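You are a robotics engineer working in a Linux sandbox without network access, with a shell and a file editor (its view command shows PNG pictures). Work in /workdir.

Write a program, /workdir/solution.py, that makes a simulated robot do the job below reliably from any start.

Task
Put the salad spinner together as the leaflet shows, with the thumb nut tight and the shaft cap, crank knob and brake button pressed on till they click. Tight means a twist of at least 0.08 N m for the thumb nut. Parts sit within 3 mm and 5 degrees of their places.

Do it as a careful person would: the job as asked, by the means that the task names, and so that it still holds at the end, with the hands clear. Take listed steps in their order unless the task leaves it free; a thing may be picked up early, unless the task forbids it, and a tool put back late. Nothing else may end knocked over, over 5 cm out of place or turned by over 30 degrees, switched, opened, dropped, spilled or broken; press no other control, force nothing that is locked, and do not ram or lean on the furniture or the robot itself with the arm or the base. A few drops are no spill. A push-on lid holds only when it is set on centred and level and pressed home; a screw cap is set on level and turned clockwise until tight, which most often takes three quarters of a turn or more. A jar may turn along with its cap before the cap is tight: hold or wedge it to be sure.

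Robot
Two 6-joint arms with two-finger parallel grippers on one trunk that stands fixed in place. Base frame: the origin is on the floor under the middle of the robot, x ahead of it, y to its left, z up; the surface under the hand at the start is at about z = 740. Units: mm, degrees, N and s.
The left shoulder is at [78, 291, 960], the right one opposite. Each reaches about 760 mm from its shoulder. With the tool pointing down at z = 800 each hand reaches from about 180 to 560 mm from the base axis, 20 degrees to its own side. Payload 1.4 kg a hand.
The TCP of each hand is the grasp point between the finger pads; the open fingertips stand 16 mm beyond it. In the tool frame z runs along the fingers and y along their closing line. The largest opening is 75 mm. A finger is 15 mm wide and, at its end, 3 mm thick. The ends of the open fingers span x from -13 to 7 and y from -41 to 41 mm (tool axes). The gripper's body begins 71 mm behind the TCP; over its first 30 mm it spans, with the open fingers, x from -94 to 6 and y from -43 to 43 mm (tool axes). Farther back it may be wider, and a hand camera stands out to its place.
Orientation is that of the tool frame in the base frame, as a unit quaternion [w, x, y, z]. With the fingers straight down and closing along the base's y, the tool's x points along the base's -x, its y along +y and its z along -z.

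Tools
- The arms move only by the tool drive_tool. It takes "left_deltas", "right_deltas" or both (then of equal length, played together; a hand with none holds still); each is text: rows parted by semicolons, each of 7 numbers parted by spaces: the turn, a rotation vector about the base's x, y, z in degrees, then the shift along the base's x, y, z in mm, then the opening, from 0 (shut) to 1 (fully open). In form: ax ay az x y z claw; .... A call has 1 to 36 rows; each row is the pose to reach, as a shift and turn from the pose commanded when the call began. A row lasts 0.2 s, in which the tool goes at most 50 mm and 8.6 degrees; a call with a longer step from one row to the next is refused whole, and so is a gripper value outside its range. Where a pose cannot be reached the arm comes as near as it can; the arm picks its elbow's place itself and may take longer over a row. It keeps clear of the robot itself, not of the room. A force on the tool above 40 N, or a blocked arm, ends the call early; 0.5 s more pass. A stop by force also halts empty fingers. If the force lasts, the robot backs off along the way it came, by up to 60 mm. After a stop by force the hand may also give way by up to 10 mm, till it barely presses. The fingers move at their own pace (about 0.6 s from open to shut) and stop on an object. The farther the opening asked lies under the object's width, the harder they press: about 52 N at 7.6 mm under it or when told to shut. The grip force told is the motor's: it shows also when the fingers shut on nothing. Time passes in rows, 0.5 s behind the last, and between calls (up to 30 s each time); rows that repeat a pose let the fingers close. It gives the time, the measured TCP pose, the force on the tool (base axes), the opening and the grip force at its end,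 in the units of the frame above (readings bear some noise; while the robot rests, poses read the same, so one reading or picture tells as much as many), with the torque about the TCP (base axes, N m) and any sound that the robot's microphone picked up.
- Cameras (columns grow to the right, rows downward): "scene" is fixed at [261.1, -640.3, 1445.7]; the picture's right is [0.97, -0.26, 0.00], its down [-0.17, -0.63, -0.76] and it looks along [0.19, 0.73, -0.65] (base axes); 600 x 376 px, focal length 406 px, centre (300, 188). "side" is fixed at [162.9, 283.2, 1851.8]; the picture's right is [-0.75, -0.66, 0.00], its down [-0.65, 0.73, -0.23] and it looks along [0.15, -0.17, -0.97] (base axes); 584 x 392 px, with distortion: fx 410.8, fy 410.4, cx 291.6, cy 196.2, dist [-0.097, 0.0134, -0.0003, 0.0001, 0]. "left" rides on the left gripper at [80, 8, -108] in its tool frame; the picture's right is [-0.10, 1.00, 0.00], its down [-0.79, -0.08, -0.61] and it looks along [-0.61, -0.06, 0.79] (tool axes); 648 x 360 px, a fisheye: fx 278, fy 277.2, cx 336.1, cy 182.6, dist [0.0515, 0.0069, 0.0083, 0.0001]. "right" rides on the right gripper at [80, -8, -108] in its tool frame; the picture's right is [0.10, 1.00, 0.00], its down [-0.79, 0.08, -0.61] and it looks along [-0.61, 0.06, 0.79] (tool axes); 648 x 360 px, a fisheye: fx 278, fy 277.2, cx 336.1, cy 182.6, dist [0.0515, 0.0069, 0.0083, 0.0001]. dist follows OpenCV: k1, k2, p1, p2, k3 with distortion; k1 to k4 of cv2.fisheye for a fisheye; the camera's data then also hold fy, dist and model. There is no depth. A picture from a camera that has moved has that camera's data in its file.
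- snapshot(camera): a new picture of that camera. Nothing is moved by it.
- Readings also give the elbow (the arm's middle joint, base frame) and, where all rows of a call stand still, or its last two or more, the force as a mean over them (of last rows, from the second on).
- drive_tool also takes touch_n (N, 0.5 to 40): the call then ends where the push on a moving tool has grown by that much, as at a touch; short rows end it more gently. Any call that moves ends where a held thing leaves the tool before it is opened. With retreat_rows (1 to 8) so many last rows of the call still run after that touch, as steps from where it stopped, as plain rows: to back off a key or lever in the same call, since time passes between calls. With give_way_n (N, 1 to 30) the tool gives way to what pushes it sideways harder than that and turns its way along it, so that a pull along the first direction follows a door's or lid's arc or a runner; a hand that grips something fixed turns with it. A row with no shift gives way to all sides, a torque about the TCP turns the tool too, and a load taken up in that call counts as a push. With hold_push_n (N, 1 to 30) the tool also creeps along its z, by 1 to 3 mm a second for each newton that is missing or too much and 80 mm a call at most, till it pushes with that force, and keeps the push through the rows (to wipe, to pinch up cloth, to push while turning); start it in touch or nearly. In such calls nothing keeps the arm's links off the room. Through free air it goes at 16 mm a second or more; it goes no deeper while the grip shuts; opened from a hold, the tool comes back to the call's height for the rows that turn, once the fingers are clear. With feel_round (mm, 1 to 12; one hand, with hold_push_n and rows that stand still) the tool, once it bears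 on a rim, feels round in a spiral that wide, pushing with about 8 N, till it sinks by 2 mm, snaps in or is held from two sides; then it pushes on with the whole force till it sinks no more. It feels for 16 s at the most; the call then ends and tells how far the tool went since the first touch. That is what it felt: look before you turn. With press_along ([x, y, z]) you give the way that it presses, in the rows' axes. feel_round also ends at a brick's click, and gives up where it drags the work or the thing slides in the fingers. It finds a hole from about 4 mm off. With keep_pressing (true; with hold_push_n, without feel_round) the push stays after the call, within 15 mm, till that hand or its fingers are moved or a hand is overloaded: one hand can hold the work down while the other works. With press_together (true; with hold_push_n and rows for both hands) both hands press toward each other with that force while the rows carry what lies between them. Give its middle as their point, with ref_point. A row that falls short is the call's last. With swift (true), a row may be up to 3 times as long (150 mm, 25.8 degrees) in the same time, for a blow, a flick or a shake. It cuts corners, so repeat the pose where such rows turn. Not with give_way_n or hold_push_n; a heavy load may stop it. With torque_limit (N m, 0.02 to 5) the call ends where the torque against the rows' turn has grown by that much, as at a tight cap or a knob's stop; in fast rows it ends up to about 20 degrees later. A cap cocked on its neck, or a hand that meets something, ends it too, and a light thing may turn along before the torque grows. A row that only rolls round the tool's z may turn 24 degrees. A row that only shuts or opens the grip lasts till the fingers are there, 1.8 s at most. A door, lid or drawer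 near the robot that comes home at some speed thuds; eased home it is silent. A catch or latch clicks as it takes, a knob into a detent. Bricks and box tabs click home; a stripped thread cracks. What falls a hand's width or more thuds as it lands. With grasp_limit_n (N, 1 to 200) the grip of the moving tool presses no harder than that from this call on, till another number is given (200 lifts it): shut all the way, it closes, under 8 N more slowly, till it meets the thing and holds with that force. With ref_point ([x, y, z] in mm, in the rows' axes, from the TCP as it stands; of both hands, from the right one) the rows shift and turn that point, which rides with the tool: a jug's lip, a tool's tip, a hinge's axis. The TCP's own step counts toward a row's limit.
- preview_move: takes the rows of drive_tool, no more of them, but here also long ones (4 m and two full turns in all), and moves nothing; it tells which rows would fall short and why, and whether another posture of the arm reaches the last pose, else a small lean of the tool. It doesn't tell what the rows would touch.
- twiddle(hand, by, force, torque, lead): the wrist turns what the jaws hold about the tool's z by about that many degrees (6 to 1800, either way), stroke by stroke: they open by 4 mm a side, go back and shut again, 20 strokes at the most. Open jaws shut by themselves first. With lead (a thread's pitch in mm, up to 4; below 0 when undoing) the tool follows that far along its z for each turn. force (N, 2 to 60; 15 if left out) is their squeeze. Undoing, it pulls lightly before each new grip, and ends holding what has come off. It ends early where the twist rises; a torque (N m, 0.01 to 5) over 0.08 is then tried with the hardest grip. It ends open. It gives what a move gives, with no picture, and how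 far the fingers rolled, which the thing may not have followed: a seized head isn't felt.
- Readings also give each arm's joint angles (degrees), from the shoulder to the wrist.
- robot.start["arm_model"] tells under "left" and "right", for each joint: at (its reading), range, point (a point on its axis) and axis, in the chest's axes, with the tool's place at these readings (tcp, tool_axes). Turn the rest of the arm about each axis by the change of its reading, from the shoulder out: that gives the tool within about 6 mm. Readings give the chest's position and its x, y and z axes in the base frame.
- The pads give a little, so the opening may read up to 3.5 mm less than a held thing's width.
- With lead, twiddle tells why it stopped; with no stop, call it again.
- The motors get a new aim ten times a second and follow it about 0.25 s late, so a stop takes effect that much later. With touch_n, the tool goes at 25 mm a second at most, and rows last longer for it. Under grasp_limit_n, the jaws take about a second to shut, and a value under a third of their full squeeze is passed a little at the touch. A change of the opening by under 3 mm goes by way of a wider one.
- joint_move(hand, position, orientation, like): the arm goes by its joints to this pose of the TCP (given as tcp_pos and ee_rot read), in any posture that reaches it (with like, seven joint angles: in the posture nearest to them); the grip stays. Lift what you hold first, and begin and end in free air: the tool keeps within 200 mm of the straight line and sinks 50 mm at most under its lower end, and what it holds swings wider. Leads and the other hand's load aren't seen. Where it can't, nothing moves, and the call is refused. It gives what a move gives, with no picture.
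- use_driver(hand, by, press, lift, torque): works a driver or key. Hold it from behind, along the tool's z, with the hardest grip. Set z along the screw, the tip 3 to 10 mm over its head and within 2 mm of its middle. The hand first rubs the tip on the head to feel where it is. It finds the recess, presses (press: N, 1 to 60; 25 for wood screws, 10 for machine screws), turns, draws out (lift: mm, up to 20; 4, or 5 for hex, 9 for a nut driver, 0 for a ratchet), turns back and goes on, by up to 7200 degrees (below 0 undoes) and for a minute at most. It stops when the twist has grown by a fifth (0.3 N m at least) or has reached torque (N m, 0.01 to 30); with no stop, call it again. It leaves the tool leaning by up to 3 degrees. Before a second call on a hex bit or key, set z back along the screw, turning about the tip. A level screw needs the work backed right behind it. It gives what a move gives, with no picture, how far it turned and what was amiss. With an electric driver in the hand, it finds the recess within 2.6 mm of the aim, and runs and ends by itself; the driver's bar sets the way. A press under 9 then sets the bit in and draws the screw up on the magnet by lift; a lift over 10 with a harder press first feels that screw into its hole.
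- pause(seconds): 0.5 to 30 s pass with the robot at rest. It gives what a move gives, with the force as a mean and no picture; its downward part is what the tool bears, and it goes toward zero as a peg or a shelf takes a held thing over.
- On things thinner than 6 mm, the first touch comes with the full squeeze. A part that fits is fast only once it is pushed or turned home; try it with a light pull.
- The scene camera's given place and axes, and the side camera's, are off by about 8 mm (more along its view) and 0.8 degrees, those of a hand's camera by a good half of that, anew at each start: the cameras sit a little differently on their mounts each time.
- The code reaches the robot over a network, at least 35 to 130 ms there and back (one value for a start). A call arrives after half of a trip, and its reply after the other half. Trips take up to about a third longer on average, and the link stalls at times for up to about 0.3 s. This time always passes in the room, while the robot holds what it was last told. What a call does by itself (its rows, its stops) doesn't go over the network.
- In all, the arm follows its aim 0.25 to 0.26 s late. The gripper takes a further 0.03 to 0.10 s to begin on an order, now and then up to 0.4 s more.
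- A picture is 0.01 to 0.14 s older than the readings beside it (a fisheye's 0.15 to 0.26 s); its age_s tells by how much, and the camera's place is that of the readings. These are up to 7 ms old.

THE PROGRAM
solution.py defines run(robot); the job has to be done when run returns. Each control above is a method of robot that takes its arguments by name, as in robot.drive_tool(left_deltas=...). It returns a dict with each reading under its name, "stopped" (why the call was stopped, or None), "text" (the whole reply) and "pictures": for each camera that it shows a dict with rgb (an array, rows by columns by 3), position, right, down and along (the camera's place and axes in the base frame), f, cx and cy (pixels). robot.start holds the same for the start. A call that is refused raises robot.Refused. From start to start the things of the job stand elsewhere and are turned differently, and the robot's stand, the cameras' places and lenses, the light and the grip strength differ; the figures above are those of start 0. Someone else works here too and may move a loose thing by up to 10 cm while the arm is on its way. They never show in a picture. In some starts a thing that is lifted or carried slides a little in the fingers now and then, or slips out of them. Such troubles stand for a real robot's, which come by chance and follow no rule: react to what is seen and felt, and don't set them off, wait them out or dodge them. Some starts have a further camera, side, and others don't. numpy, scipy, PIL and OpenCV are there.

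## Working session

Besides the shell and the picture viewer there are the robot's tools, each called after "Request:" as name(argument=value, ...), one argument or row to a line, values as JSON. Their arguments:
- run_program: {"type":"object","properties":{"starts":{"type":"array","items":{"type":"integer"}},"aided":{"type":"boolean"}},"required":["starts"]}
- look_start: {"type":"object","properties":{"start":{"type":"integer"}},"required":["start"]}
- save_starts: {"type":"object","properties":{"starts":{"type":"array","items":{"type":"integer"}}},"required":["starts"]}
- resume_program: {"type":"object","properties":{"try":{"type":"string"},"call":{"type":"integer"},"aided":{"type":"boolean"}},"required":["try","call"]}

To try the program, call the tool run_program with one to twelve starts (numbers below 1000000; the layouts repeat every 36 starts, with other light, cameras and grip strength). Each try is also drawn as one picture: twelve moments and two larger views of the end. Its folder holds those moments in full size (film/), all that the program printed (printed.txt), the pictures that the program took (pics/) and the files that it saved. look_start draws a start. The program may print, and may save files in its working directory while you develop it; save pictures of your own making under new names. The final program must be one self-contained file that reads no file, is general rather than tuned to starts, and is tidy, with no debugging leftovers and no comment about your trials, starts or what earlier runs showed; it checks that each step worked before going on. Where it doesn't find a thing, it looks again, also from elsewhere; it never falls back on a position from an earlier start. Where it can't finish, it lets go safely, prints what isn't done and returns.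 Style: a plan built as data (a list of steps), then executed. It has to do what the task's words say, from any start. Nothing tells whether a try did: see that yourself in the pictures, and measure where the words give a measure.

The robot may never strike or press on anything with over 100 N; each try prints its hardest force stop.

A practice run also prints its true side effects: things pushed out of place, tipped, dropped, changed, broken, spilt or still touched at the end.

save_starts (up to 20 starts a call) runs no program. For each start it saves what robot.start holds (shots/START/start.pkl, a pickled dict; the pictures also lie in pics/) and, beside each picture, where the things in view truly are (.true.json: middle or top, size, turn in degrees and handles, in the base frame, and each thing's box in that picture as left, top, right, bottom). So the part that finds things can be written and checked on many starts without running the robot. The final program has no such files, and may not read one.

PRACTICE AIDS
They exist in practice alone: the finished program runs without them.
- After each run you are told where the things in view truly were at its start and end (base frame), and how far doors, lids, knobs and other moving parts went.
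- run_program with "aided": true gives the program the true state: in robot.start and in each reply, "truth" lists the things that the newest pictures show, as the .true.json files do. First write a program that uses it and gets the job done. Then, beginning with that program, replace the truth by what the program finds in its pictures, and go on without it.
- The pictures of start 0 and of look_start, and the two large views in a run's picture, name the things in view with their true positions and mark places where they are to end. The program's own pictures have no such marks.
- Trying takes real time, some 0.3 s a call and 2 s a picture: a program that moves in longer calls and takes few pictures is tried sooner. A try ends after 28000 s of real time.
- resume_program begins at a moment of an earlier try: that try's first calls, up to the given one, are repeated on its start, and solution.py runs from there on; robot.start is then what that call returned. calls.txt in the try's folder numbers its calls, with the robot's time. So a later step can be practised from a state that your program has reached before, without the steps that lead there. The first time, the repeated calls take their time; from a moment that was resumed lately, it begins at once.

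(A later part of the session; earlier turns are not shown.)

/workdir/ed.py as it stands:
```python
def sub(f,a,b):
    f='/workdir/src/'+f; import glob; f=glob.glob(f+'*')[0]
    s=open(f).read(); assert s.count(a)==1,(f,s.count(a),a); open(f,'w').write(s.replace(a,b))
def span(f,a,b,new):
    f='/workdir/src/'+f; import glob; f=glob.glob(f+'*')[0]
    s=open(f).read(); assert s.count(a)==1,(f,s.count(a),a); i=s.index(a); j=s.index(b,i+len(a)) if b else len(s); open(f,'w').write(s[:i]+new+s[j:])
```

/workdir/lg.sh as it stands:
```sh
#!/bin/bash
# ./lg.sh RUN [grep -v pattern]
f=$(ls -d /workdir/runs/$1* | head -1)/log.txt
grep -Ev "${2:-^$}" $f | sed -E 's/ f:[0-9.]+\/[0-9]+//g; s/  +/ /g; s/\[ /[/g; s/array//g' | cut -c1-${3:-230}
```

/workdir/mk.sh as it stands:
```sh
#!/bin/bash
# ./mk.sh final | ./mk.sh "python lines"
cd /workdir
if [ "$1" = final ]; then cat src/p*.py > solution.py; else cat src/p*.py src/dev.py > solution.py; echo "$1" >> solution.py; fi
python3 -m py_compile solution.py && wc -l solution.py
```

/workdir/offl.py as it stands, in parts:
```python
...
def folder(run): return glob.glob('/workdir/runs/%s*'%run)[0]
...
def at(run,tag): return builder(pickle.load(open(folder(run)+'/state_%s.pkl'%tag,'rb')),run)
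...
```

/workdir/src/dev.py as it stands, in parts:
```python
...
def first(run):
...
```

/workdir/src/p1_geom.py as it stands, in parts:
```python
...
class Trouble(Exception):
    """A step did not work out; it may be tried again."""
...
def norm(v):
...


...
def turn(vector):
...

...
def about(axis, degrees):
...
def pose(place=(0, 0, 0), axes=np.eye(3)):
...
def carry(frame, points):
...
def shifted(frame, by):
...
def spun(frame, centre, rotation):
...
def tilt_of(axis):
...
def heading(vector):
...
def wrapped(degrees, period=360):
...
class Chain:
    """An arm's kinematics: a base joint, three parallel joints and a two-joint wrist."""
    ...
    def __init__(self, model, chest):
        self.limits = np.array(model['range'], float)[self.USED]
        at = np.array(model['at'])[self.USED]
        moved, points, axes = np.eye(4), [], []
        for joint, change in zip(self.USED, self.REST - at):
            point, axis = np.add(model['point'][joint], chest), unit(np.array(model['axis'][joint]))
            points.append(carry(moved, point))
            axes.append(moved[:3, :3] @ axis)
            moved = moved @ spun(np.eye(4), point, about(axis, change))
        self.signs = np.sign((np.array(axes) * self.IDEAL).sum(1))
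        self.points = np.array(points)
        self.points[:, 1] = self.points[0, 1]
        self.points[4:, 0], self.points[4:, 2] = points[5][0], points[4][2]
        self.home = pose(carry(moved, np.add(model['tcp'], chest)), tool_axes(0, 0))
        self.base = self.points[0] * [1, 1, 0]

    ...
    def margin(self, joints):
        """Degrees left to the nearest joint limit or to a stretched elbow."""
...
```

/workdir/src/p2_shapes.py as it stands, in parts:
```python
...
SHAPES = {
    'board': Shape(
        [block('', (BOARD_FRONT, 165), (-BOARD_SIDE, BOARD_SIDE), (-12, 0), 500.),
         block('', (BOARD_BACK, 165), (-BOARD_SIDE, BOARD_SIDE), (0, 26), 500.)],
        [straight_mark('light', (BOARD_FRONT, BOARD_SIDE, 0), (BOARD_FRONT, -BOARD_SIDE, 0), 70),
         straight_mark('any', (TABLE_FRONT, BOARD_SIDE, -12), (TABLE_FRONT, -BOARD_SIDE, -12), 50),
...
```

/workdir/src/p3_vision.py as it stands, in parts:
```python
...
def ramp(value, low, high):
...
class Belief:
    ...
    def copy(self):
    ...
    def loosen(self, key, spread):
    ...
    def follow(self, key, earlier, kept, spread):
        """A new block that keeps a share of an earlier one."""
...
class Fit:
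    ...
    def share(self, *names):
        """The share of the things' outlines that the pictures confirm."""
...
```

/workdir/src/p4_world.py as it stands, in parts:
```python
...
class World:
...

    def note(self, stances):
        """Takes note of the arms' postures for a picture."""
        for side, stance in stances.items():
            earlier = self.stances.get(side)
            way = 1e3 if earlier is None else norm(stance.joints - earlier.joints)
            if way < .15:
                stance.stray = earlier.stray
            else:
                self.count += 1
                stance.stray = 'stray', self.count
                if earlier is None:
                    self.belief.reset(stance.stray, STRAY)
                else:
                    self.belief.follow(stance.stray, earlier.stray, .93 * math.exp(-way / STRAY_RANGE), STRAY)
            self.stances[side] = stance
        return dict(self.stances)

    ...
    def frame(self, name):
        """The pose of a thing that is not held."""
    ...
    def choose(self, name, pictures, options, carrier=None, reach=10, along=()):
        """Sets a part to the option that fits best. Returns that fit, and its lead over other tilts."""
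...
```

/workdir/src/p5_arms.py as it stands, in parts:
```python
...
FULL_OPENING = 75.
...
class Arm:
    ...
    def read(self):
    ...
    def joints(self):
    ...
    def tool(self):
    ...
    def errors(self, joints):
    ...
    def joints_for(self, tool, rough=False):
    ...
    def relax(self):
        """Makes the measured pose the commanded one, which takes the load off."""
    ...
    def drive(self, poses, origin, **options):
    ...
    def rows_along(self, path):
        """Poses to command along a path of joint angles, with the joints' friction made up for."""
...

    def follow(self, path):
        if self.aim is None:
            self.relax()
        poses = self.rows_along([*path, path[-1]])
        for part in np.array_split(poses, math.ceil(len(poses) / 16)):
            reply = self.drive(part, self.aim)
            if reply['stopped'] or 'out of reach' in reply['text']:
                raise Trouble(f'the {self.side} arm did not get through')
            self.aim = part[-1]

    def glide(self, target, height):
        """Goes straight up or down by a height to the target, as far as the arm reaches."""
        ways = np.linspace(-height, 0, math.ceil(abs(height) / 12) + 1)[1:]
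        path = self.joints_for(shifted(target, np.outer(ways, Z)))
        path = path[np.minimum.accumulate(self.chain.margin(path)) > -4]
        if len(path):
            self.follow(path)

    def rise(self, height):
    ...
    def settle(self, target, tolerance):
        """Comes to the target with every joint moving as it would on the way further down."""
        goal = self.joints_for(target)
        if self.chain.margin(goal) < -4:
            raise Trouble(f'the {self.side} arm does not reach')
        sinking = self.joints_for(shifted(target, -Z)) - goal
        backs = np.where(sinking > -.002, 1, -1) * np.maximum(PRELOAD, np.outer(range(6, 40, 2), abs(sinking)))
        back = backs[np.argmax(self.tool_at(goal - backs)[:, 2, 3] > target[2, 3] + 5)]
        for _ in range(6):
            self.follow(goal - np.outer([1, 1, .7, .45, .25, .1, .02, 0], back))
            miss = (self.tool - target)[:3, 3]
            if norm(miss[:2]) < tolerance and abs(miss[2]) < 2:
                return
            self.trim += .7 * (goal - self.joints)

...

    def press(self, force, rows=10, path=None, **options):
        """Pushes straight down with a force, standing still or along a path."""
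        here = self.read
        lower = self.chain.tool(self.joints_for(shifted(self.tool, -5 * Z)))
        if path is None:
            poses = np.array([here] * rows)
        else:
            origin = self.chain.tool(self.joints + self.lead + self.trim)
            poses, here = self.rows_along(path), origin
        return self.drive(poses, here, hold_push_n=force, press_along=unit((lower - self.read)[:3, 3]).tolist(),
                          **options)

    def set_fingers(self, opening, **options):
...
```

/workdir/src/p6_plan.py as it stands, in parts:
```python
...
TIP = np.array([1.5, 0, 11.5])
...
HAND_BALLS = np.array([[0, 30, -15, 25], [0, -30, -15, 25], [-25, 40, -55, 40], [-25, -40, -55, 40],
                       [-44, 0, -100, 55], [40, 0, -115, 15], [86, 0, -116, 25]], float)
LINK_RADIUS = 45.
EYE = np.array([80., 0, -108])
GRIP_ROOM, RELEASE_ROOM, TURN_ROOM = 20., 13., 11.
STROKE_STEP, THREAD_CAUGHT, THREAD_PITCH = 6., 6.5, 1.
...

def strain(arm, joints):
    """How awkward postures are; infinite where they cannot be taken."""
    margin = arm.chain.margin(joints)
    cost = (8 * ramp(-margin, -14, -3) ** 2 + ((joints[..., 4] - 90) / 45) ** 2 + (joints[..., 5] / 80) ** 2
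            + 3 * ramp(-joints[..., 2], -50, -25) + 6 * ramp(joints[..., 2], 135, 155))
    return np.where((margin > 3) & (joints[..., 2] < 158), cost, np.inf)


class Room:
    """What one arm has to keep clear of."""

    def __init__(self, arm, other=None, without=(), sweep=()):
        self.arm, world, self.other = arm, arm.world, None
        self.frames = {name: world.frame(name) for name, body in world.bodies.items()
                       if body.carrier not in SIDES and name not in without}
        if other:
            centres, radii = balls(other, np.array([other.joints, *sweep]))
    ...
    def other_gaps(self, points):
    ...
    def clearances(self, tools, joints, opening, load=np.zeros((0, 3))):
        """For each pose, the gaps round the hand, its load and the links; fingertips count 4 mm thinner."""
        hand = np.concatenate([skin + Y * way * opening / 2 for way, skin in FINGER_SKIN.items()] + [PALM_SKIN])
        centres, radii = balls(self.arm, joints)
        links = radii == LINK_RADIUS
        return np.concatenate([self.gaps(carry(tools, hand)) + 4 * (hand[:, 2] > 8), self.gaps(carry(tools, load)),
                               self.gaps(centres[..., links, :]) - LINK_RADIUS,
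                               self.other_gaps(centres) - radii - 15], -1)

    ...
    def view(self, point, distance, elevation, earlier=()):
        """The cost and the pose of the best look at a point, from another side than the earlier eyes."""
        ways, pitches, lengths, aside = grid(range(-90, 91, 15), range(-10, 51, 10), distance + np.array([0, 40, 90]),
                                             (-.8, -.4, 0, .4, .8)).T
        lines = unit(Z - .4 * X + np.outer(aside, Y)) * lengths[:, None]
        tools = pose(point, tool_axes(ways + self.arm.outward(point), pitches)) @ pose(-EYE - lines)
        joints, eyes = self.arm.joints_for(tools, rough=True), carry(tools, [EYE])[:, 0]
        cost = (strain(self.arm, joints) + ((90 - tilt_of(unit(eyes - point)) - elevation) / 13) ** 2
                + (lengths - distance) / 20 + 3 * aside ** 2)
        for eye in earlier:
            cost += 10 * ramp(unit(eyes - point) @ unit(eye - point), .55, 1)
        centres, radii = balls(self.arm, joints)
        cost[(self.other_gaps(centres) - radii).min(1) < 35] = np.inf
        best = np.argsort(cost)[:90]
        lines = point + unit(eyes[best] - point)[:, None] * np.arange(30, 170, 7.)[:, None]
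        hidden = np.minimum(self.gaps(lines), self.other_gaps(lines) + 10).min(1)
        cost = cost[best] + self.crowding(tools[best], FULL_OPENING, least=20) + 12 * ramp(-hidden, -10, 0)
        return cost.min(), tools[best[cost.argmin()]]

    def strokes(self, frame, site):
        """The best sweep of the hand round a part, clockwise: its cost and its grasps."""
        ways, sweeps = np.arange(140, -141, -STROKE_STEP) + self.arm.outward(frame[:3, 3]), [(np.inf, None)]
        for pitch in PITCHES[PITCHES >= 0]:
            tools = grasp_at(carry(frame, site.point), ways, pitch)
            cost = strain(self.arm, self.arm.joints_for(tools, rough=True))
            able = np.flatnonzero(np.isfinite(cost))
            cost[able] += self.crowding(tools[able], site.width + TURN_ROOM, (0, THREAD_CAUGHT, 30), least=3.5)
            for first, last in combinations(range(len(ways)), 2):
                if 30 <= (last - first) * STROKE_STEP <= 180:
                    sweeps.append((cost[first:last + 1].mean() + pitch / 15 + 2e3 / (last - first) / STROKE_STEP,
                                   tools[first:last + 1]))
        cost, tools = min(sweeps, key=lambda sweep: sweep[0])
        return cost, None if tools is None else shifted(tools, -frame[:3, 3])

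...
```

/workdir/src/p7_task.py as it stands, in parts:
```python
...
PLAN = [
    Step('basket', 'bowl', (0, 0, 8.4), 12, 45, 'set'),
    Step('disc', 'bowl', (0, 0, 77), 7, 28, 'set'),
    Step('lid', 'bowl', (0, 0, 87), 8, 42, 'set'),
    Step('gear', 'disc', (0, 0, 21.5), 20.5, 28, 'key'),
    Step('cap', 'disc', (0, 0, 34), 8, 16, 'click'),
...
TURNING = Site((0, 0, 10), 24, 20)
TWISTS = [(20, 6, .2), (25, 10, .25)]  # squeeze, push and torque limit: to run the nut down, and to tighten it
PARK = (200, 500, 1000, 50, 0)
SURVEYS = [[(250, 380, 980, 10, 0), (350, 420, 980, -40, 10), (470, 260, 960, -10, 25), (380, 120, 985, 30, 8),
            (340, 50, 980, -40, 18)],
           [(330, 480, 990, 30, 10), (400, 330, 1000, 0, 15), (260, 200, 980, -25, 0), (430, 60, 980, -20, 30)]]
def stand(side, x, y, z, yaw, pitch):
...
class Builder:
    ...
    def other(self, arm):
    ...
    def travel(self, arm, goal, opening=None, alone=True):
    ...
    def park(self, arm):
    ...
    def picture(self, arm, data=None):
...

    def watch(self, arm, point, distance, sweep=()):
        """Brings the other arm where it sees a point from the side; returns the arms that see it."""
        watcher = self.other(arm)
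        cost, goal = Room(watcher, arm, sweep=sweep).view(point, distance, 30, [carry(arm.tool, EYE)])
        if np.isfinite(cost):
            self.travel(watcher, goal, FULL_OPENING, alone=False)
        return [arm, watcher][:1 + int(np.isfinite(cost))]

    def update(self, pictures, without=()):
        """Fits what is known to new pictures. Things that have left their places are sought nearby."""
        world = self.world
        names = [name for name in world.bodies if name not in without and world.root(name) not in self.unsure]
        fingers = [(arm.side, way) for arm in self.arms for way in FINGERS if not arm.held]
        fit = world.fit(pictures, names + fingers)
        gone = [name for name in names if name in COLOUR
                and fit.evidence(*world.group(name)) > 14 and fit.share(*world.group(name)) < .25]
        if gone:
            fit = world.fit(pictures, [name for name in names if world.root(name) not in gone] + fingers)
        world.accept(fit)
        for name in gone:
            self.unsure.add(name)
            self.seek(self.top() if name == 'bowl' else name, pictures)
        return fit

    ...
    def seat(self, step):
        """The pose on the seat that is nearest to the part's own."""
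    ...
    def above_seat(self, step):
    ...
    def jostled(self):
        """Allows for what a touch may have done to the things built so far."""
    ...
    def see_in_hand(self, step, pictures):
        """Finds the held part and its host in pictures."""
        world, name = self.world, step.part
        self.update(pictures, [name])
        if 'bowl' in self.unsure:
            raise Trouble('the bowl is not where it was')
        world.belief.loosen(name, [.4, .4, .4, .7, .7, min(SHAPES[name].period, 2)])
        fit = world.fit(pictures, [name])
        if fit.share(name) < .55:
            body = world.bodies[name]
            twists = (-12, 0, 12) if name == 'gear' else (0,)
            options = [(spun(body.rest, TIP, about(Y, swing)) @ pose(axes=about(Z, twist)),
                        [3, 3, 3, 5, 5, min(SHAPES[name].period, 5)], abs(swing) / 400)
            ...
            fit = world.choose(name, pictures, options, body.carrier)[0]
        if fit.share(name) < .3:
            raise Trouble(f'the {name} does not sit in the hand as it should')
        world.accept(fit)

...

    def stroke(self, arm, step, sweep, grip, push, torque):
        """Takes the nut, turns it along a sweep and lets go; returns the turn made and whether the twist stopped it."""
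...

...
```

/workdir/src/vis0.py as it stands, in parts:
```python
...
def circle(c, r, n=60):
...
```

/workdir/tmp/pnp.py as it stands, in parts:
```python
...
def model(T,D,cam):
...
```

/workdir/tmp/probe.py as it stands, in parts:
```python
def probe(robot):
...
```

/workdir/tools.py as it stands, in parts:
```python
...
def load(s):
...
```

```bash
cd /workdir && cat > tmp/pb2.py <<'EOF'
exec(open('/workdir/offl.py').read())
B=at('023','nut'); A=B.arms[0]
P=pickle.load(open('tmp/probe.pkl','rb'))[:330]
T=np.array([b[0] for b in P]); F=np.array(['body' in b[3] for b in P]); J=A.chain.joints(T)
C=carry(T,HAND_BALLS[:,:3]); rad=HAND_BALLS[:,3]
print(A.chain.limits)
for zt in (880,920,960,1000,1100):
  for xt in (100,120,140,160):
    # box x<xt, z<zt
    g=(np.maximum(C[...,0]-xt,C[...,2]-zt)-rad).min(1)
    m=(g<0)|(J[:,3]<5)|(J[:,2]>158)
    print(zt,xt,'missed',(F&~m).sum(),'false',(~F&m).sum(),[ (T[i,:3,3].round(),J[i].round()) for i in np.flatnonzero(F&~m)][:2])
print(J[~F][np.argsort(J[~F][:,3])[:8]].round())
EOF
python3 tmp/pb2.py | sed 's/array//g'; ./lg.sh 023 'update|settled|press|choose|in hand' | tail -40
```

```text
[[-148.  173.]
 [ -88.  118.]
 [   2.  175.]
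 [ -88.   88.]
 [   2.  178.]
 [-118.  118.]]
880 100 missed 16 false 21 [(([153., 356., 935.]), ([-24., -52., 144.,  68., 103.,  32.])), (([237., 286., 930.]), ([ 10., -42., 145.,  48., 101.,  18.]))]
880 120 missed 13 false 27 [(([153., 356., 935.]), ([-24., -52., 144.,  68., 103.,  32.])), (([237., 286., 930.]), ([ 10., -42., 145.,  48., 101.,  18.]))]
880 140 missed 6 false 34 [(([153., 356., 935.]), ([-24., -52., 144.,  68., 103.,  32.])), (([237., 286., 930.]), ([ 10., -42., 145.,  48., 101.,  18.]))]
880 160 missed 6 false 48 [(([153., 356., 935.]), ([-24., -52., 144.,  68., 103.,  32.])), (([237., 286., 930.]), ([ 10., -42., 145.,  48., 101.,  18.]))]
920 100 missed 12 false 33 [(([153., 356., 935.]), ([-24., -52., 144.,  68., 103.,  32.])), (([237., 286., 930.]), ([ 10., -42., 145.,  48., 101.,  18.]))]
920 120 missed 9 false 46 [(([153., 356., 935.]), ([-24., -52., 144.,  68., 103.,  32.])), (([237., 286., 930.]), ([ 10., -42., 145.,  48., 101.,  18.]))]
920 140 missed 5 false 53 [(([153., 356., 935.]), ([-24., -52., 144.,  68., 103.,  32.])), (([237., 286., 930.]), ([ 10., -42., 145.,  48., 101.,  18.]))]
920 160 missed 5 false 77 [(([153., 356., 935.]), ([-24., -52., 144.,  68., 103.,  32.])), (([237., 286., 930.]), ([ 10., -42., 145.,  48., 101.,  18.]))]
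960 100 missed 5 false 40 [(([212., 258., 803.]), ([ 18., -11., 157.,  33.,  78., -85.])), (([184., 339., 852.]), ([  6., -26., 155.,  56., 122.,  99.]))]
960 120 missed 3 false 57 [(([212., 258., 803.]), ([ 18., -11., 157.,  33.,  78., -85.])), (([179., 424., 846.]), ([-49.,   8., 132.,  52.,  89.,   7.]))]
960 140 missed 0 false 77 []
960 160 missed 0 false 105 []
1000 100 missed 5 false 54 [(([212., 258., 803.]), ([ 18., -11., 157.,  33.,  78., -85.])), (([184., 339., 852.]), ([  6., -26., 155.,  56., 122.,  99.]))]
1000 120 missed 3 false 71 [(([212., 258., 803.]), ([ 18., -11., 157.,  33.,  78., -85.])), (([179., 424., 846.]), ([-49.,   8., 132.,  52.,  89.,   7.]))]
1000 140 missed 0 false 93 []
1000 160 missed 0 false 122 []
1100 100 missed 5 false 61 [(([212., 258., 803.]), ([ 18., -11., 157.,  33.,  78., -85.])), (([184., 339., 852.]), ([  6., -26., 155.,  56., 122.,  99.]))]
1100 120 missed 3 false 84 [(([212., 258., 803.]), ([ 18., -11., 157.,  33.,  78., -85.])), (([179., 424., 846.]), ([-49.,   8., 132.,  52.,  89.,   7.]))]
1100 140 missed 0 false 109 []
1100 160 missed 0 false 139 []
[[ 57.  -3. 147. -11.  79. -10.]
 [ 43.   3. 140. -10.  91.   1.]
 [ 56.  20. 133.  -9.  91.   1.]
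 [ 66.  20. 123.  -9. 100.  10.]
 [-34.   2. 157.  -3. 115.  42.]
 [ 51.  21. 133.  -3. 111.  33.]
 [-23.   6. 148.  -2. 115.  39.]
 [ 37.  20. 132.   2. 106.  29.]]
[308 799s] fingers 0 22.70 tool [282.3 -161. 770.9]
[309 802s] took nut E[284.4 -163.9 795. ] y-0 t0.2 T[287, -164, 794] y10 t0 w 22.70
[314 823s] watch 2 [486.5 -2.3 971.4] [27. 28. 81. 28. 55. -34.]
[331 877s] checked nut E[526.6 131.4 884.9] y73 t1.1 T[529, 132, 886] y83 t0
[331 877s] == checkpoint tighten call 331
[331 877s] strokes left 14.00 (162, 'pitch 16')
[331 877s] strokes right 33.87 (66, 'pitch 47')
[338 899s] watch 2 [579.9 -53.5 943. ] [22. 35. 78. 16. 73. -14.]
[344 912s] reply ['left hand out of reach, approached as far as the arm can: row 1 (row 1: joint 4 at its end (1 is at the shoulder); short by 7.0 mm and 2.0 degrees)']
[344 912s] TROUBLE the left arm did not get through
Traceback (most recent call last):
 File "solution.py", line 2049, in run
 try: (EXPERIMENT or final_run)(P)
 ~~~~~~~~~~~~~~~~~~~~~~~~~^^^
 File "solution.py", line 1932, in run
 builder.carry_out(step)
 ~~~~~~~~~~~~~~~~~^^^^^^
 File "solution.py", line 1974, in g
 r=f(self,*a,**k)
 File "solution.py", line 1919, in carry_out
 self.tighten(step)
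 ~~~~~~~~~~~~^^^^^^
 File "solution.py", line 1974, in g
 r=f(self,*a,**k)
 File "solution.py", line 1860, in tighten
 arm.settle(shifted(first, 24 * Z), 1)
 ~~~~~~~~~~^^^^^^^^^^^^^^^^^^^^^^^^^^^
 File "solution.py", line 1974, in g
 r=f(self,*a,**k)
 File "solution.py", line 1111, in settle
 self.follow(goal - np.outer([1, 1, .7, .45, .25, .1, .02, 0], back))
 ~~~~~~~~~~~^^^^^^^^^^^^^^^^^^^^^^^^^^^^^^^^^^^^^^^^^^^^^^^^^^^^^^^^^
 File "solution.py", line 1088, in follow
 raise Trouble(f'the {self.side} arm did not get through')
 ~~~~~~~^^^^^^^^^^^^^^^^^^^^^^^^^^^^^^^^^^^^^^^^^^^^
 File "solution.py", line 2032, in trouble
 if D.troubles>MAXT: raise RuntimeError('too many troubles')
 ^^^^^^^^^^^^^^^^^^^^^^^^^^^^^^^^^^^^^^^
RuntimeError: too many troubles
[344 912s] END pics 54 cpu 26.24
```

```bash
cd /workdir && cat > tmp/c1.py <<'EOF'
exec(open('/workdir/offl.py').read())
C=pickle.load(open(folder('023')+'/calls.pkl','rb'))
for n,name,kw,r in C[-8:]:
    print(n,name,r['left_joint angles'],r['left_tcp_pos'],r['right_joint angles'])
B=at('023','tighten')
s=PLAN[6]; seat=B.seat(s); A=B.arms[0]
c,sw=Room(A,without=['nut']).strokes(seat,TURNING)
print(A.joints_for(shifted(sw,B.frame('nut')[:3,3])).round())
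EOF
python3 tmp/c1.py; python3 - <<'EOF'
import json,glob
xs=[]
for f in sorted(glob.glob('/workdir/shots/*/pics/*scene*.true.json')):
    d=json.load(open(f)); d=d if isinstance(d,list) else d.get('things',d)
    m=min(((t['centre'][0],t['name'],t['centre'][1]) for t in d if 'centre' in t and t['name'] not in('spinner board',) ),default=None)
    xs.append(m)
print(sorted(xs)[:12])
EOF
```

```text
337 drive_tool [20.5, 56.1, 0.0, 34.2, 82.4, 104.9, 82.2] [537.6, 122.1, 921.3] [4.3, 28.1, 0.0, 82.8, 29.4, 76.4, -11.9]
338 drive_tool [20.5, 56.1, 0.0, 34.2, 82.4, 104.9, 82.2] [537.6, 122.1, 921.4] [21.7, 35.4, 0.0, 77.9, 15.9, 72.7, -14.1]
[(212.0, 'thumb nut', -278.0), (215.0, 'brake button', 183.0), (218.0, 'shaft cap', -136.0), (226.0, 'small gear', 77.0), (244.0, 'thumb nut', -202.0), (253.0, 'shaft cap', 235.0), (255.0, 'shaft cap', -88.0), (256.0, 'small gear', -30.0), (258.0, 'shaft cap', 225.0), (258.0, 'thumb nut', -183.0), (259.0, 'brake button', -82.0), (260.0, 'thumb nut', -409.0)]Traceback (most recent call last):
  File "/workdir/tmp/c1.py", line 4, in <module>
    print(n,name,r['left_joint angles'],r['left_tcp_pos'],r['right_joint angles'])
                 ~^^^^^^^^^^^^^^^^^^^^^
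KeyError: 'left_joint angles'
```

```bash
cd /workdir && sed -i "s/print(n,name,r\['left_joint angles'\],r\['left_tcp_pos'\],r\['right_joint angles'\])/print(n,name,r.get('left_joint angles'),r.get('left_tcp_pos'))/" tmp/c1.py && python3 tmp/c1.py; ls -t tmp/*.py | head -20; cat tmp/t_plan.py 2>/dev/null; nproc
```

```text
337 drive_tool [20.5, 56.1, 0.0, 34.2, 82.4, 104.9, 82.2] [537.6, 122.1, 921.3]
338 drive_tool [20.5, 56.1, 0.0, 34.2, 82.4, 104.9, 82.2] [537.6, 122.1, 921.4]
339 snapshot None None
340 snapshot None None
341 drive_tool [20.3, 55.2, 0.0, 34.5, 82.5, 104.7, 82.0] [537.2, 123.8, 927.1]
342 drive_tool [20.1, 56.1, 0.0, 31.9, 82.2, 104.9, 81.9] [546.5, 122.9, 932.7]
343 drive_tool [20.4, 55.0, 0.0, 35.5, 83.1, 105.2, 81.9] [532.2, 126.4, 924.3]
344 drive_tool [20.7, 54.8, 0.0, 35.4, 83.1, 104.6, 81.2] [530.4, 121.8, 926.0]
[[ 21.  53.  44.  77. 105.  82.]
 [ 20.  52.  46.  74. 105.  76.]
 [ 20.  51.  48.  72. 104.  70.]
 [ 20.  50.  49.  69. 103.  63.]
 [ 20.  49.  51.  67. 102.  57.]
 [ 20.  49.  53.  65. 101.  51.]
 [ 20.  48.  54.  63. 100.  45.]
 [ 20.  47.  55.  61.  99.  39.]
 [ 20.  47.  56.  60.  98.  33.]
 [ 20.  47.  57.  59.  96.  27.]
 [ 20.  46.  57.  58.  95.  21.]
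 [ 20.  46.  58.  57.  93.  15.]
 [ 20.  46.  58.  57.  91.   9.]
 [ 20.  46.  58.  57.  90.   4.]
 [ 20.  46.  58.  57.  88.  -2.]
 [ 20.  46.  58.  57.  86.  -8.]
 [ 20.  46.  58.  57.  85. -14.]
 [ 20.  46.  57.  58.  83. -20.]
 [ 20.  47.  56.  59.  82. -26.]
 [ 20.  47.  56.  60.  80. -32.]
 [ 20.  48.  55.  62.  79. -38.]
 [ 19.  48.  54.  64.  78. -44.]
 [ 19.  49.  52.  65.  76. -50.]
 [ 19.  50.  51.  68.  76. -56.]
 [ 19.  50.  49.  70.  75. -62.]
 [ 19.  51.  47.  72.  74. -68.]
 [ 19.  53.  45.  75.  74. -74.]
 [ 19.  54.  43.  78.  73. -81.]]
tmp/c1.py
tmp/pb2.py
tmp/pb.py
tmp/a6.py
tmp/probe.py
tmp/a5.py
tmp/a4.py
tmp/a3.py
tmp/a2.py
tmp/a1.py
tmp/t_peg.py
tmp/t_r.py
tmp/t_g.py
tmp/t_p.py
tmp/t_dim.py
tmp/t_m.py
tmp/t_l.py
tmp/off.py
tmp/t_c.py
tmp/t_s2.py
2
```

```bash
cd /workdir && cat > tmp/c1.py <<'EOF'
exec(open('/workdir/offl.py').read())
C=pickle.load(open(folder('023')+'/calls.pkl','rb'))
B=at('023','tighten'); A=B.arms[0]
for n,name,kw,r in C[-4:]:
    print(n,kw)
print(A.chain.limits, A.chain.points)
print(first('023_start0')['arm_model']['left']['range'])
EOF
python3 tmp/c1.py; cat tmp/t_p.py
```

```text
341 {'left_deltas': '-0.941 0.823 -2.466 -5.860 -9.629 8.119 0.467;-0.941 0.823 -2.466 -5.860 -9.629 8.119 0.467;-0.668 -0.245 -1.093 -2.129 -2.996 10.976 0.467;-0.488 -0.404 -0.601 -0.880 -0.587 9.200 0.467;-0.345 -0.531 -0.207 0.081 1.356 7.770 0.467;-0.237 -0.627 0.088 0.779 2.824 6.693 0.467;-0.179 -0.678 0.245 1.143 3.610 6.117 0.467;-0.165 -0.691 0.285 1.233 3.807 5.972 0.467;-0.165 -0.691 0.285 1.233 3.807 5.972 0.467'}
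342 {'left_deltas': '-0.227 2.528 -2.792 -11.127 -11.300 2.047 0.467;-0.227 2.528 -2.792 -11.127 -11.300 2.047 0.467;0.042 1.463 -1.422 -7.379 -4.727 4.858 0.467;0.220 1.305 -0.930 -6.115 -2.343 3.088 0.467;0.362 1.178 -0.537 -5.142 -0.419 1.663 0.467;0.468 1.083 -0.243 -4.435 1.034 0.590 0.467;0.525 1.032 -0.086 -4.066 1.812 0.015 0.467;0.539 1.020 -0.046 -3.975 2.007 -0.129 0.467;0.539 1.020 -0.046 -3.975 2.007 -0.129 0.467'}
343 {'left_deltas': '0.154 3.930 -2.830 -17.448 -10.424 -0.948 0.467;0.154 3.930 -2.830 -17.448 -10.424 -0.948 0.467;0.435 2.857 -1.482 -13.783 -3.948 1.672 0.467;0.617 2.696 -0.998 -12.580 -1.586 -0.129 0.467;0.763 2.567 -0.611 -11.657 0.319 -1.578 0.467;0.872 2.471 -0.321 -10.987 1.758 -2.670 0.467;0.931 2.419 -0.166 -10.638 2.529 -3.254 0.467;0.945 2.406 -0.128 -10.551 2.722 -3.400 0.467;0.945 2.406 -0.128 -10.551 2.722 -3.400 0.467'}
344 {'left_deltas': '-0.972 1.771 -2.626 -7.564 -12.879 4.181 0.467;-0.972 1.771 -2.626 -7.564 -12.879 4.181 0.467;-0.663 0.687 -1.295 -3.842 -6.431 6.815 0.467;-0.471 0.522 -0.816 -2.595 -4.089 5.028 0.467;-0.317 0.389 -0.434 -1.636 -2.199 3.590 0.467;-0.202 0.290 -0.147 -0.939 -0.771 2.506 0.467;-0.140 0.237 0.006 -0.575 -0.006 1.926 0.467;-0.125 0.224 0.044 -0.485 0.186 1.781 0.467;-0.125 0.224 0.044 -0.485 0.186 1.781 0.467'}
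[[-148.  173.]
 [ -88.  118.]
 [   2.  175.]
 [ -88.   88.]
 [   2.  178.]
 [-118.  118.]] [[  60.1  299.9  919.1]
 [  80.1  299.9  960. ]
 [  80.1  299.9 1224. ]
 [ 325.1  299.9 1284. ]
 [ 325.1  299.9 1210. ]
 [ 325.1  299.9 1210. ]]
[[-148.0, 173.0], [-88.0, 118.0], [0.0, 0.0], [2.0, 175.0], [-88.0, 88.0], [2.0, 178.0], [-118.0, 118.0]]
exec(open('tmp/off.py').read())
ims=[]
for run in sorted(glob.glob('runs/020_*')):
    R=calibrated(run); W=R.W; name='wheel'
    P=[R.pic(d) for d in [d for d in R.D if d['tag']==name][:2]]; tr=P[-1].truth[FULL[name]]
    W.belief=W.fit(P,['board',*LARGE,*product(SIDES,FINGERS)]).belief
    sc,foot=W.search(name,P,W.bodies[name].rest[:3,3],120)[0]
    f=W.choose(name,P,W.rests(name,foot)); W.belief=f.belief; T=W.sight(P[0]).frame(name)[0]
    print(run[-2:],[round(float(wrapped(heading(W.find_pin(q,T)[:3,0])-tr['yaw'])),1) for q in (P,P[:1],P[1:])], round(float(wrapped(heading(W.find_pin(P,T)[:3,0])-heading(T[:3,0]),360/26)),1))
```

```bash
cd /workdir && cat > tmp/c2.py <<'EOF'
import pickle,glob,numpy as np
np.set_printoptions(precision=1,suppress=True)
J=[]
for f in glob.glob('runs/*/calls.pkl'):
    for n,name,kw,r in pickle.load(open(f,'rb')):
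        for h in('left','right'):
            if h+'_joint angles' in r: J.append(r[h+'_joint angles'])
J=np.array(J); print(J.min(0),J.max(0),np.sort(J[:,4])[-60:])
EOF
python3 tmp/c2.py; grep -h -o "joint [0-9] at its end[^)]*)[^)]*)" -r runs/*/printed.txt runs/*/log.txt | sort | uniq -c | head; ls runs | tail -30; tail -5 runs/023_start0/calls.txt | cut -c1-300
```

```text
[-56.3  -5.4   0.   21.7 -20.4  52.2 -90.7] [ 65.   62.4   0.  138.2  83.1 119.3  92.5] [77.8 77.9 78.9 79.  79.  79.  79.  79.  79.  79.1 79.3 79.4 79.4 79.4
 79.4 79.4 79.4 79.4 79.4 79.4 79.5 79.5 79.5 79.5 79.5 79.5 79.5 79.7
 79.7 79.7 79.7 79.7 79.7 79.7 79.7 79.7 79.9 80.1 80.2 80.2 80.2 80.2
 80.2 80.2 80.2 80.2 80.2 80.2 80.9 81.  82.  82.2 82.2 82.4 82.4 82.4
 82.5 82.5 83.1 83.1]
      1 joint 4 at its end (1 is at the shoulder); short by 19.0 mm and 1.0 degrees)
      1 joint 4 at its end (1 is at the shoulder); short by 22.0 mm and 2.0 degrees)
      1 joint 4 at its end (1 is at the shoulder); short by 29.0 mm and 2.0 degrees)
      1 joint 4 at its end (1 is at the shoulder); short by 31.0 mm and 1.0 degrees)
      1 joint 4 at its end (1 is at the shoulder); short by 7.0 mm and 2.0 degrees)
004_start0
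005_start0
005_start1
005_start18
006_start0
007_start0
008_start0
009_start0
010_start0
011_start0
012_start0
013_start0
014_start0
015_start0
016_start0
017_start0
018_start0
019_start0
020_start38
020_start39
020_start40
020_start46
020_start47
020_start56
020_start64
020_start68
021_start0
022_start0
023_start0
024_start0
340 696.2 s snapshot
341 699.1 s drive_tool
342 701.5 s drive_tool
343 704.0 s drive_tool
344 704.8 s drive_tool
```

```bash
cd /workdir && cat > tmp/c1.py <<'EOF'
exec(open('/workdir/offl.py').read())
C=pickle.load(open(folder('023')+'/calls.pkl','rb'))
B=at('023','tighten'); A=B.arms[0]
cmd=A.aim.copy()
print(A.chain.joints(cmd))
for n,name,kw,r in C:
    if n<=331 or 'left_deltas' not in kw: continue
    rows=np.array([[float(x) for x in row.split()] for row in kw['left_deltas'].split(';')])
    P=pose(cmd[:3,3]+rows[:,3:6],turn(rows[:,:3])@cmd[:3,:3]); cmd=P[-1]
    print(n,'first',A.chain.joints(P[0]),'last',A.chain.joints(P[-1]),P[-1][:3,3],'meas',np.array(r['left_joint angles'])[Chain.USED],r['left_tcp_pos'])
EOF
python3 tmp/c1.py; grep -A3 -B3 '^\[34[0-4]' runs/023_start0/log.txt | cut -c1-250 | head -20
```

```text
[20.5 47.8 45.3 69.9 98.9 34.1]
335 first [20.4 48.  45.1 70.5 99.4 36.5] last [ 20.5  56.1  33.6  84.5 105.1  82.3] [531.4 124.8 923.3] meas [ 20.5  56.1  34.2  82.4 104.9  82.2] [537.7, 122.1, 921.3]
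341 first [ 21.4  57.2  29.5  87.5 103.8  80.7] last [ 20.1  55.   34.3  84.2 105.2  82.1] [532.6 128.6 929.3] meas [ 20.3  55.2  34.5  82.5 104.7  82. ] [537.2, 123.8, 927.1]
342 first [ 21.3  57.6  28.8  89.  103.9  80.6] last [ 20.1  55.4  33.6  85.6 105.3  82. ] [528.6 130.6 929.2] meas [ 20.1  56.1  31.9  82.2 104.9  81.9] [546.5, 122.9, 932.7]
343 first [ 21.5  57.3  30.1  90.6 104.   80.6] last [ 20.2  55.1  34.9  87.3 105.4  82. ] [518.1 133.3 925.8] meas [ 20.4  55.   35.5  83.1 105.2  81.9] [532.2, 126.4, 924.3]
344 first [ 21.4  57.6  28.9  91.6 103.8  80.6] last [ 20.2  55.4  33.7  88.2 105.2  82. ] [517.6 133.5 927.5] meas [ 20.7  54.8  35.4  83.1 104.6  81.2] [530.4, 121.8, 926.0]
[331 877s]   strokes left 14.00 (162, 'pitch 16')
[331 877s]   strokes right 33.87 (66, 'pitch 47')
[338 899s]   watch 2 [579.9 -53.5 943. ] [ 22.  35.  78.  16.  73. -14.]
[340 903s]   update ['l', 'r'] lid:0.60/219 board:0.80/48 wheel:0.71/137 gear:0.78/44 cap:0.80/73 nut:0.70/92 f:0.62/30 f:0.65/31 disc:0.01/22 basket:0.76/44 f:0.72/31 f:0.82/31
[344 912s]   reply ['left hand out of reach, approached as far as the arm can: row 1 (row 1: joint 4 at its end (1 is at the shoulder); short by 7.0 mm and 2.0 degrees)']
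[344 912s] TROUBLE the left arm did not get through
Traceback (most recent call last):
  File "solution.py", line 2049, in run
    try: (EXPERIMENT or final_run)(P)
--
    if D.troubles>MAXT: raise RuntimeError('too many troubles')
                        ^^^^^^^^^^^^^^^^^^^^^^^^^^^^^^^^^^^^^^^
RuntimeError: too many troubles
[344 912s] END pics 54 cpu 26.24
```

```bash
cd /workdir && cat > tmp/e1.py <<'EOF'
exec(open('/workdir/ed.py').read())
sub('p1',"self.limits = np.array(model['range'], float)[self.USED]","self.limits = np.array(model['range'], float)[self.USED] + [5, -5]")
span('p5',"    def follow(self, path):","    def glide",'''    def follow(self, path):
        if self.aim is None:
            self.relax()
        poses = self.rows_along([*path, path[-1]])
        for part in np.array_split(poses, math.ceil(len(poses) / 16)):
            if self.aim is None:
                self.relax()
            reply = self.drive(part, self.aim)
            short = 'out of reach' in reply['text']
            if reply['stopped'] or (short and norm((self.read - part[-1])[:3, 3]) > 10):
                raise Trouble(f'the {self.side} arm did not get through')
            self.aim = None if short else part[-1]

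''')
sub('p5',"path = path[np.minimum.accumulate(self.chain.margin(path)) > -4]","path = path[np.minimum.accumulate(self.chain.margin(path)) > -2]")
sub('p5',"if self.chain.margin(goal) < -4:","if self.chain.margin(goal) < -2:")
sub('p5',"""            self.follow(goal - np.outer([1, 1, .7, .45, .25, .1, .02, 0], back))
""","""            self.follow(goal - np.outer([1, 1, .7, .45, .25, .1, .02, 0], back))
""")
sub('p5',"            self.trim += .7 * (goal - self.joints)","            self.trim = np.clip(self.trim + .7 * (goal - self.joints), -1.5, 1.5)")
sub('p6',"[40, 0, -115, 15], [86, 0, -116, 25]], float)","[40, 0, -115, 15], [86, 0, -116, 28]], float)\nTRUNK_FRONT, TRUNK_TOP = 137., 960.")
span('p6',"def strain(arm, joints):","class Room",'''def trunk_gaps(tools):
    centres = carry(tools, HAND_BALLS[:, :3])
    return np.maximum(centres[..., 0] - TRUNK_FRONT, centres[..., 2] - TRUNK_TOP) - HAND_BALLS[:, 3]


def strain(arm, joints):
    """How awkward postures are; infinite where they cannot be taken."""
    margin, (_, _, elbow, wrist, swing, roll) = arm.chain.margin(joints), np.moveaxis(joints, -1, 0)
    cost = (8 * ramp(-margin, -12, -2) ** 2 + ((swing - 90) / 45) ** 2 + (roll / 80) ** 2
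            + 3 * ramp(-elbow, -50, -25) + 6 * ramp(elbow, 135, 155))
    folded = (elbow > 158) | ((wrist < 5) & (elbow > 125)) | (trunk_gaps(arm.chain.tool(joints)).min(-1) < 0)
    return np.where((margin > 2) & ~folded, cost, np.inf)


''')
sub('p6',"self.other_gaps(centres) - radii - 15], -1)","self.other_gaps(centres) - radii - 20, trunk_gaps(tools) + 25], -1)")
sub('p6',"(self.other_gaps(centres) - radii).min(1) < 35]","(self.other_gaps(centres) - radii).min(1) < 45]")
sub('p6',"site.width + TURN_ROOM, (0, THREAD_CAUGHT, 30), least=3.5)","site.width + TURN_ROOM, (0, THREAD_CAUGHT), least=3.5)")
sub('p5','''    def press(self, force''','''    def circle(self, tools, last):
        """Goes along poses that lie round a part, from the nearest of them to the one named."""
        first = np.argmax(tools[:, :3, 1] @ self.tool[:3, 1])
        self.follow(self.joints_for(tools[np.linspace(first, last, abs(last - first) + 1).round().astype(int)]))

    def press(self, force''')
span('p7',"    def watch(self, arm","    def update",'''    def watch(self, arm, point, distance, sweep=()):
        """Brings the other arm where it sees a point from the side; returns the arms that see it."""
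        watcher = self.other(arm)
        cost, goal = Room(watcher, arm, sweep=sweep).view(point, distance, 30, [carry(arm.tool, EYE)])
        if np.isfinite(cost):
            try:
                self.travel(watcher, goal, FULL_OPENING, alone=False)
                return [arm, watcher]
            except Trouble:
                self.park(watcher)
        return [arm]

''')
span('p7',"        if fit.share(name) < .55:","        if fit.share(name) < .3:",'''        if fit.share(name) < .47:
            body, spin = world.bodies[name], min(SHAPES[name].period, 5)
            options = [(spun(body.rest, TIP, about(Y, swing)) @ pose(axes=about(Z, twist)),
                        [3, 3, 3, *[5 if swing else 2] * 2, spin], .08 * bool(swing))
                       for swing, twist in product((0, -12, 12, -25, 25), (-12, 0, 12) if name == 'gear' else (0,))]
            fit = world.choose(name, pictures, options, body.carrier)[0]
''')
span('p7',"    def stroke(self, arm","    def note(self",'''    def stroke(self, arm, nut, sweep, grip, push, torque):
        """Takes the nut, turns it along a sweep and lets go; returns the turn made and whether the twist stopped it."""
        arm.circle(shifted(sweep, nut), 0)
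        arm.set_fingers(0, grasp_limit_n=grip)
        if abs(arm.width - TURNING.width) > 4:
            arm.set_fingers(TURNING.width + TURN_ROOM)
            raise Trouble('the fingers missed the nut')
        start = heading(arm.tool[:3, 1])
        self.jostled()
        stopped = arm.press(push, path=arm.swing(nut, -STROKE_STEP * (len(sweep) - 1)), torque_limit=torque)['stopped']
        turned = (start - heading(arm.tool[:3, 1]) + 90) % 360 - 90
        arm.set_fingers(TURNING.width + TURN_ROOM)
        return turned, bool(stopped)

    def tighten(self, step):
        """Screws the nut down stroke by stroke, until it has reached its seat and twice held against the twist."""
        world, name = self.world, step.part
        seat, nut = self.seat(step), world.frame(name)[:3, 3]
        _, sweep, arm = min(((*Room(arm, without=[name]).strokes(seat, TURNING), arm) for arm in self.arms),
                            key=lambda option: option[0])
        if sweep is None:
            raise Trouble('there is no room to turn the nut')
        door = arm.chain.margin(arm.joints_for(shifted(sweep, nut + 30 * Z))).argmax()
        self.travel(arm, shifted(sweep[door], nut + 24 * Z), TURNING.width + TURN_ROOM)
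        eyes = self.watch(arm, nut, 200, arm.joints_for(shifted(sweep[::3], nut)))
        self.update([self.picture(eye) for eye in eyes])
        nut = world.frame(name)[:3, 3]
        arm.settle(shifted(sweep[door], nut + 24 * Z), 1)
        arm.glide(shifted(sweep[door], nut), -24)
        holds, total = 0, 0
        try:
            while holds < 2:
                lid, nut = world.frame('lid'), world.frame(name)[:3, 3]
                if 'bowl' in self.unsure or total > 12 * 360:
                    raise Trouble('the nut does not go down')
                turned, stopped = self.stroke(arm, nut, sweep, *TWISTS[holds])
                total += max(turned, 30)
                drop = min(turned / 360 * THREAD_PITCH, max(self.above_seat(step), 0))
                world.bodies[name].rest = shifted(world.bodies[name].rest, -Z * drop)
                world.belief.loosen(name, [0, 0, .15, 0, 0, 0])
                world.belief.loosen('lid', 4 * np.eye(6)[5])
                fit = self.update([self.picture(eye) for eye in eyes[-1:]])
                dragged = wrapped(heading(lid[:3, 0]) - heading(world.frame('lid')[:3, 0]))
                self.note(turned, stopped, dragged, fit)
                holds = holds + 1 if (stopped or dragged > 3) and self.above_seat(step) < 1.3 else 0
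        finally:
            arm.circle(shifted(sweep, nut), door)
            arm.rise(45)

''')
EOF
python3 tmp/e1.py && cat > tmp/c1.py <<'EOF'
exec(open('/workdir/offl.py').read())
B=at('023','tighten'); A=B.arms[0]
for s in [PARK]+SURVEYS[0]+SURVEYS[1]:
    j=A.chain.joints(stand('left',*s)); print(s,j,A.chain.margin(j),strain(A,j))
s=PLAN[6]; seat=B.seat(s)
for A in B.arms:
    c,sw=Room(A,without=['nut']).strokes(seat,TURNING)
    if sw is not None: print(c,A.joints_for(shifted(sw,B.frame('nut')[:3,3])).round()[[0,len(sw)//2,-1]],len(sw),tilt_of(-sw[0,:3,2]))
EOF
python3 tmp/c1.py
```

```text
(200, 500, 1000, 50, 0) [-54.3   3.5  96.4  80.1  90.   -4.3] 2.940515559830274 6.5687946607573995
(250, 380, 980, 10, 0) [-20.6  -5.  109.4  75.6  90.  -10.6] 7.369064968276973 1.7332619518232089
(350, 420, 980, -40, 10) [-20.2   9.2  93.6  72.3  81.3 -59.8] 10.74305004121824 0.7228680869200896
(470, 260, 960, -10, 25) [ 5.2 17.3 90.  47.8 88.  -4.3] 35.22778144144277 0.004978654397453413
(380, 120, 985, 30, 8) [26.7 22.5 75.4 77.7 96.7 56.4] 5.318733973789591 4.090664872968185
(340, 50, 980, -40, 18) [41.8 15.5 86.5 60.  90.6  1.7] 22.982747515597303 0.0006127694033356602
(330, 480, 990, 30, 10) [-33.6  11.9  88.3  69.9  89.4  -3.5] 13.117451084228009 0.0021070782520665166
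(400, 330, 1000, 0, 15) [-5.1 11.  87.2 66.8 88.7 -4.9] 16.152152674736186 0.004598120755965145
(260, 200, 980, -25, 0) [ 26.3  -1.  105.6  75.4  90.    1.3] 7.589077311809945 1.5567613139173844
(430, 60, 980, -20, 30) [34.4 19.7 83.7 47.5 97.2 12.6] 35.52027115983871 0.04990581724046761
13.764084674130242 [[ 21.  55.  41.  80. 105.  88.]
 [ 20.  46.  58.  57.  88.  -2.]
 [ 19.  55.  41.  80.  73. -87.]] 30 15.999999999999972
31.59597564171614 [[ 37.  66.  29.  44.  58. -34.]
 [ 42.  52.  59.  20.  87.  -2.]
 [ 49.  62.  38.  38. 117.  30.]] 13 47.0
```

```bash
cd /workdir && cat > tmp/c1.py <<'EOF'
exec(open('/workdir/offl.py').read())
B=at('023','tighten')
for A in B.arms: print(np.array2string(A.errors(A.joints),precision=2),B.world.belief[A.side,'zero'],B.world.belief[A.side,'base'])
EOF
python3 tmp/c1.py; ./mk.sh "RESUME=('023_start0','tighten'); MAXT=3"
```

```text
[ 0.48  0.06 -0.13  3.63  0.94 -1.39] [ 0.2 -0.6 -0.8  3.5  0.9 -1.5] [ 9.  -0.5 -1.6]
[-0.21  0.43 -0.51  2.74  1.13  0.01] [ 0.  -0.3 -0.4  2.4  1.   0.1] [2.4 2.  0.4]
2094 solution.py
```

Request:
resume_program(
  try="runs/023_start0",
  call=331,
  aided=true,
)

```text
start 0: the program ran to its end; ended at 1120 s after 178 calls; force stops 0; side effects: sp knob is still touched; picture: runs/025_start0/film.png
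truly, at the start (base frame, mm): spinner basket middle [507.0, 367.0, 790.0], turned -90.0 degrees; drive disc middle [327.0, 518.0, 773.0], turned -177.0 degrees; spinner lid middle [482.0, -200.0, 773.0], turned -83.0 degrees; small gear middle [296.0, 314.0, 758.0], turned 37.0 degrees; crank wheel middle [285.0, 71.0, 764.0], turned 42.0 degrees; shaft cap middle [381.0, -3.0, 760.0], turned 55.0 degrees; thumb nut middle [287.0, -163.0, 760.0], turned 10.0 degrees; crank knob middle [477.0, -69.0, 768.0], turned 129.0 degrees; brake button middle [526.0, -7.0, 759.0], turned -41.0 degrees; spinner bowl middle [492.0, 162.0, 799.0], turned -90.0 degrees; spinner board middle [447.0, 162.0, 759.0], turned -90.0 degrees
truly, at the end (base frame, mm): spinner basket middle [494.0, 160.0, 798.0], turned -129.0 degrees; drive disc middle [494.0, 160.0, 850.0], turned 114.0 degrees; spinner lid middle [493.0, 160.0, 860.0], turned -54.0 degrees; small gear middle [494.0, 160.0, 856.0], turned 45.0 degrees; crank wheel middle [520.0, 123.0, 863.0], turned 32.0 degrees; shaft cap middle [494.0, 160.0, 871.0], turned 84.0 degrees; thumb nut middle [520.0, 123.0, 880.0], turned 68.0 degrees; crank knob middle [545.0, 145.0, 897.0], turned -167.0 degrees; brake button middle [526.0, -7.0, 759.0], turned -41.0 degrees; spinner bowl middle [494.0, 161.0, 799.0], turned -91.0 degrees; spinner board middle [447.0, 162.0, 759.0], turned -90.0 degrees; spinner leaflet middle [785.0, 289.0, 873.0], turned -77.0 degrees
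knob: the knob does not lie as it seemed
knob: the knob does not lie as it seemed
knob: the knob does not lie as it seemed
Traceback (most recent call last):
  File "solution.py", line 2088, in run
    try: (EXPERIMENT or final_run)(P)
         ~~~~~~~~~~~~~~~~~~~~~~~~~^^^
  File "solution.py", line 1967, in run
    builder.carry_out(step)
    ~~~~~~~~~~~~~~~~~^^^^^^
  File "solution.py", line 2009, in g
    r=f(self,*a,**k)
  File "solution.py", line 1952, in carry_out
    self.mount(move.arm, step, move.goal)
    ~~~~~~~~~~^^^^^^^^^^^^^^^^^^^^^^^^^^^
  File "solution.py", line 1833, in mount
    if self.sink(arm, step, self.line_up(arm, step, eyes)):
                            ~~~~~~~~~~~~^^^^^^^^^^^^^^^^^
  File "solution.py", line 1797, in line_up
    arm.settle(target, tolerance)
    ~~~~~~~~~~^^^^^^^^^^^^^^^^^^^
  File "solution.py", line 2009, in g
    r=f(self,*a,**k)
  File "solution.py", line 1123, in settle
    raise Trouble(f'the {self.side} arm does not reach')
          ~~~~~~~^^^^^^^^^^^^^^^^^^^^^^^^^^^^^^^^^^^^^^^
  File "solution.py", line 2071, in trouble
    if D.troubles>MAXT: raise RuntimeError('too many troubles')
                        ^^^^^^^^^^^^^^^^^^^^^^^^^^^^^^^^^^^^^^^
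RuntimeError: too many troubles
calls 509 pics 29 real 788s
```

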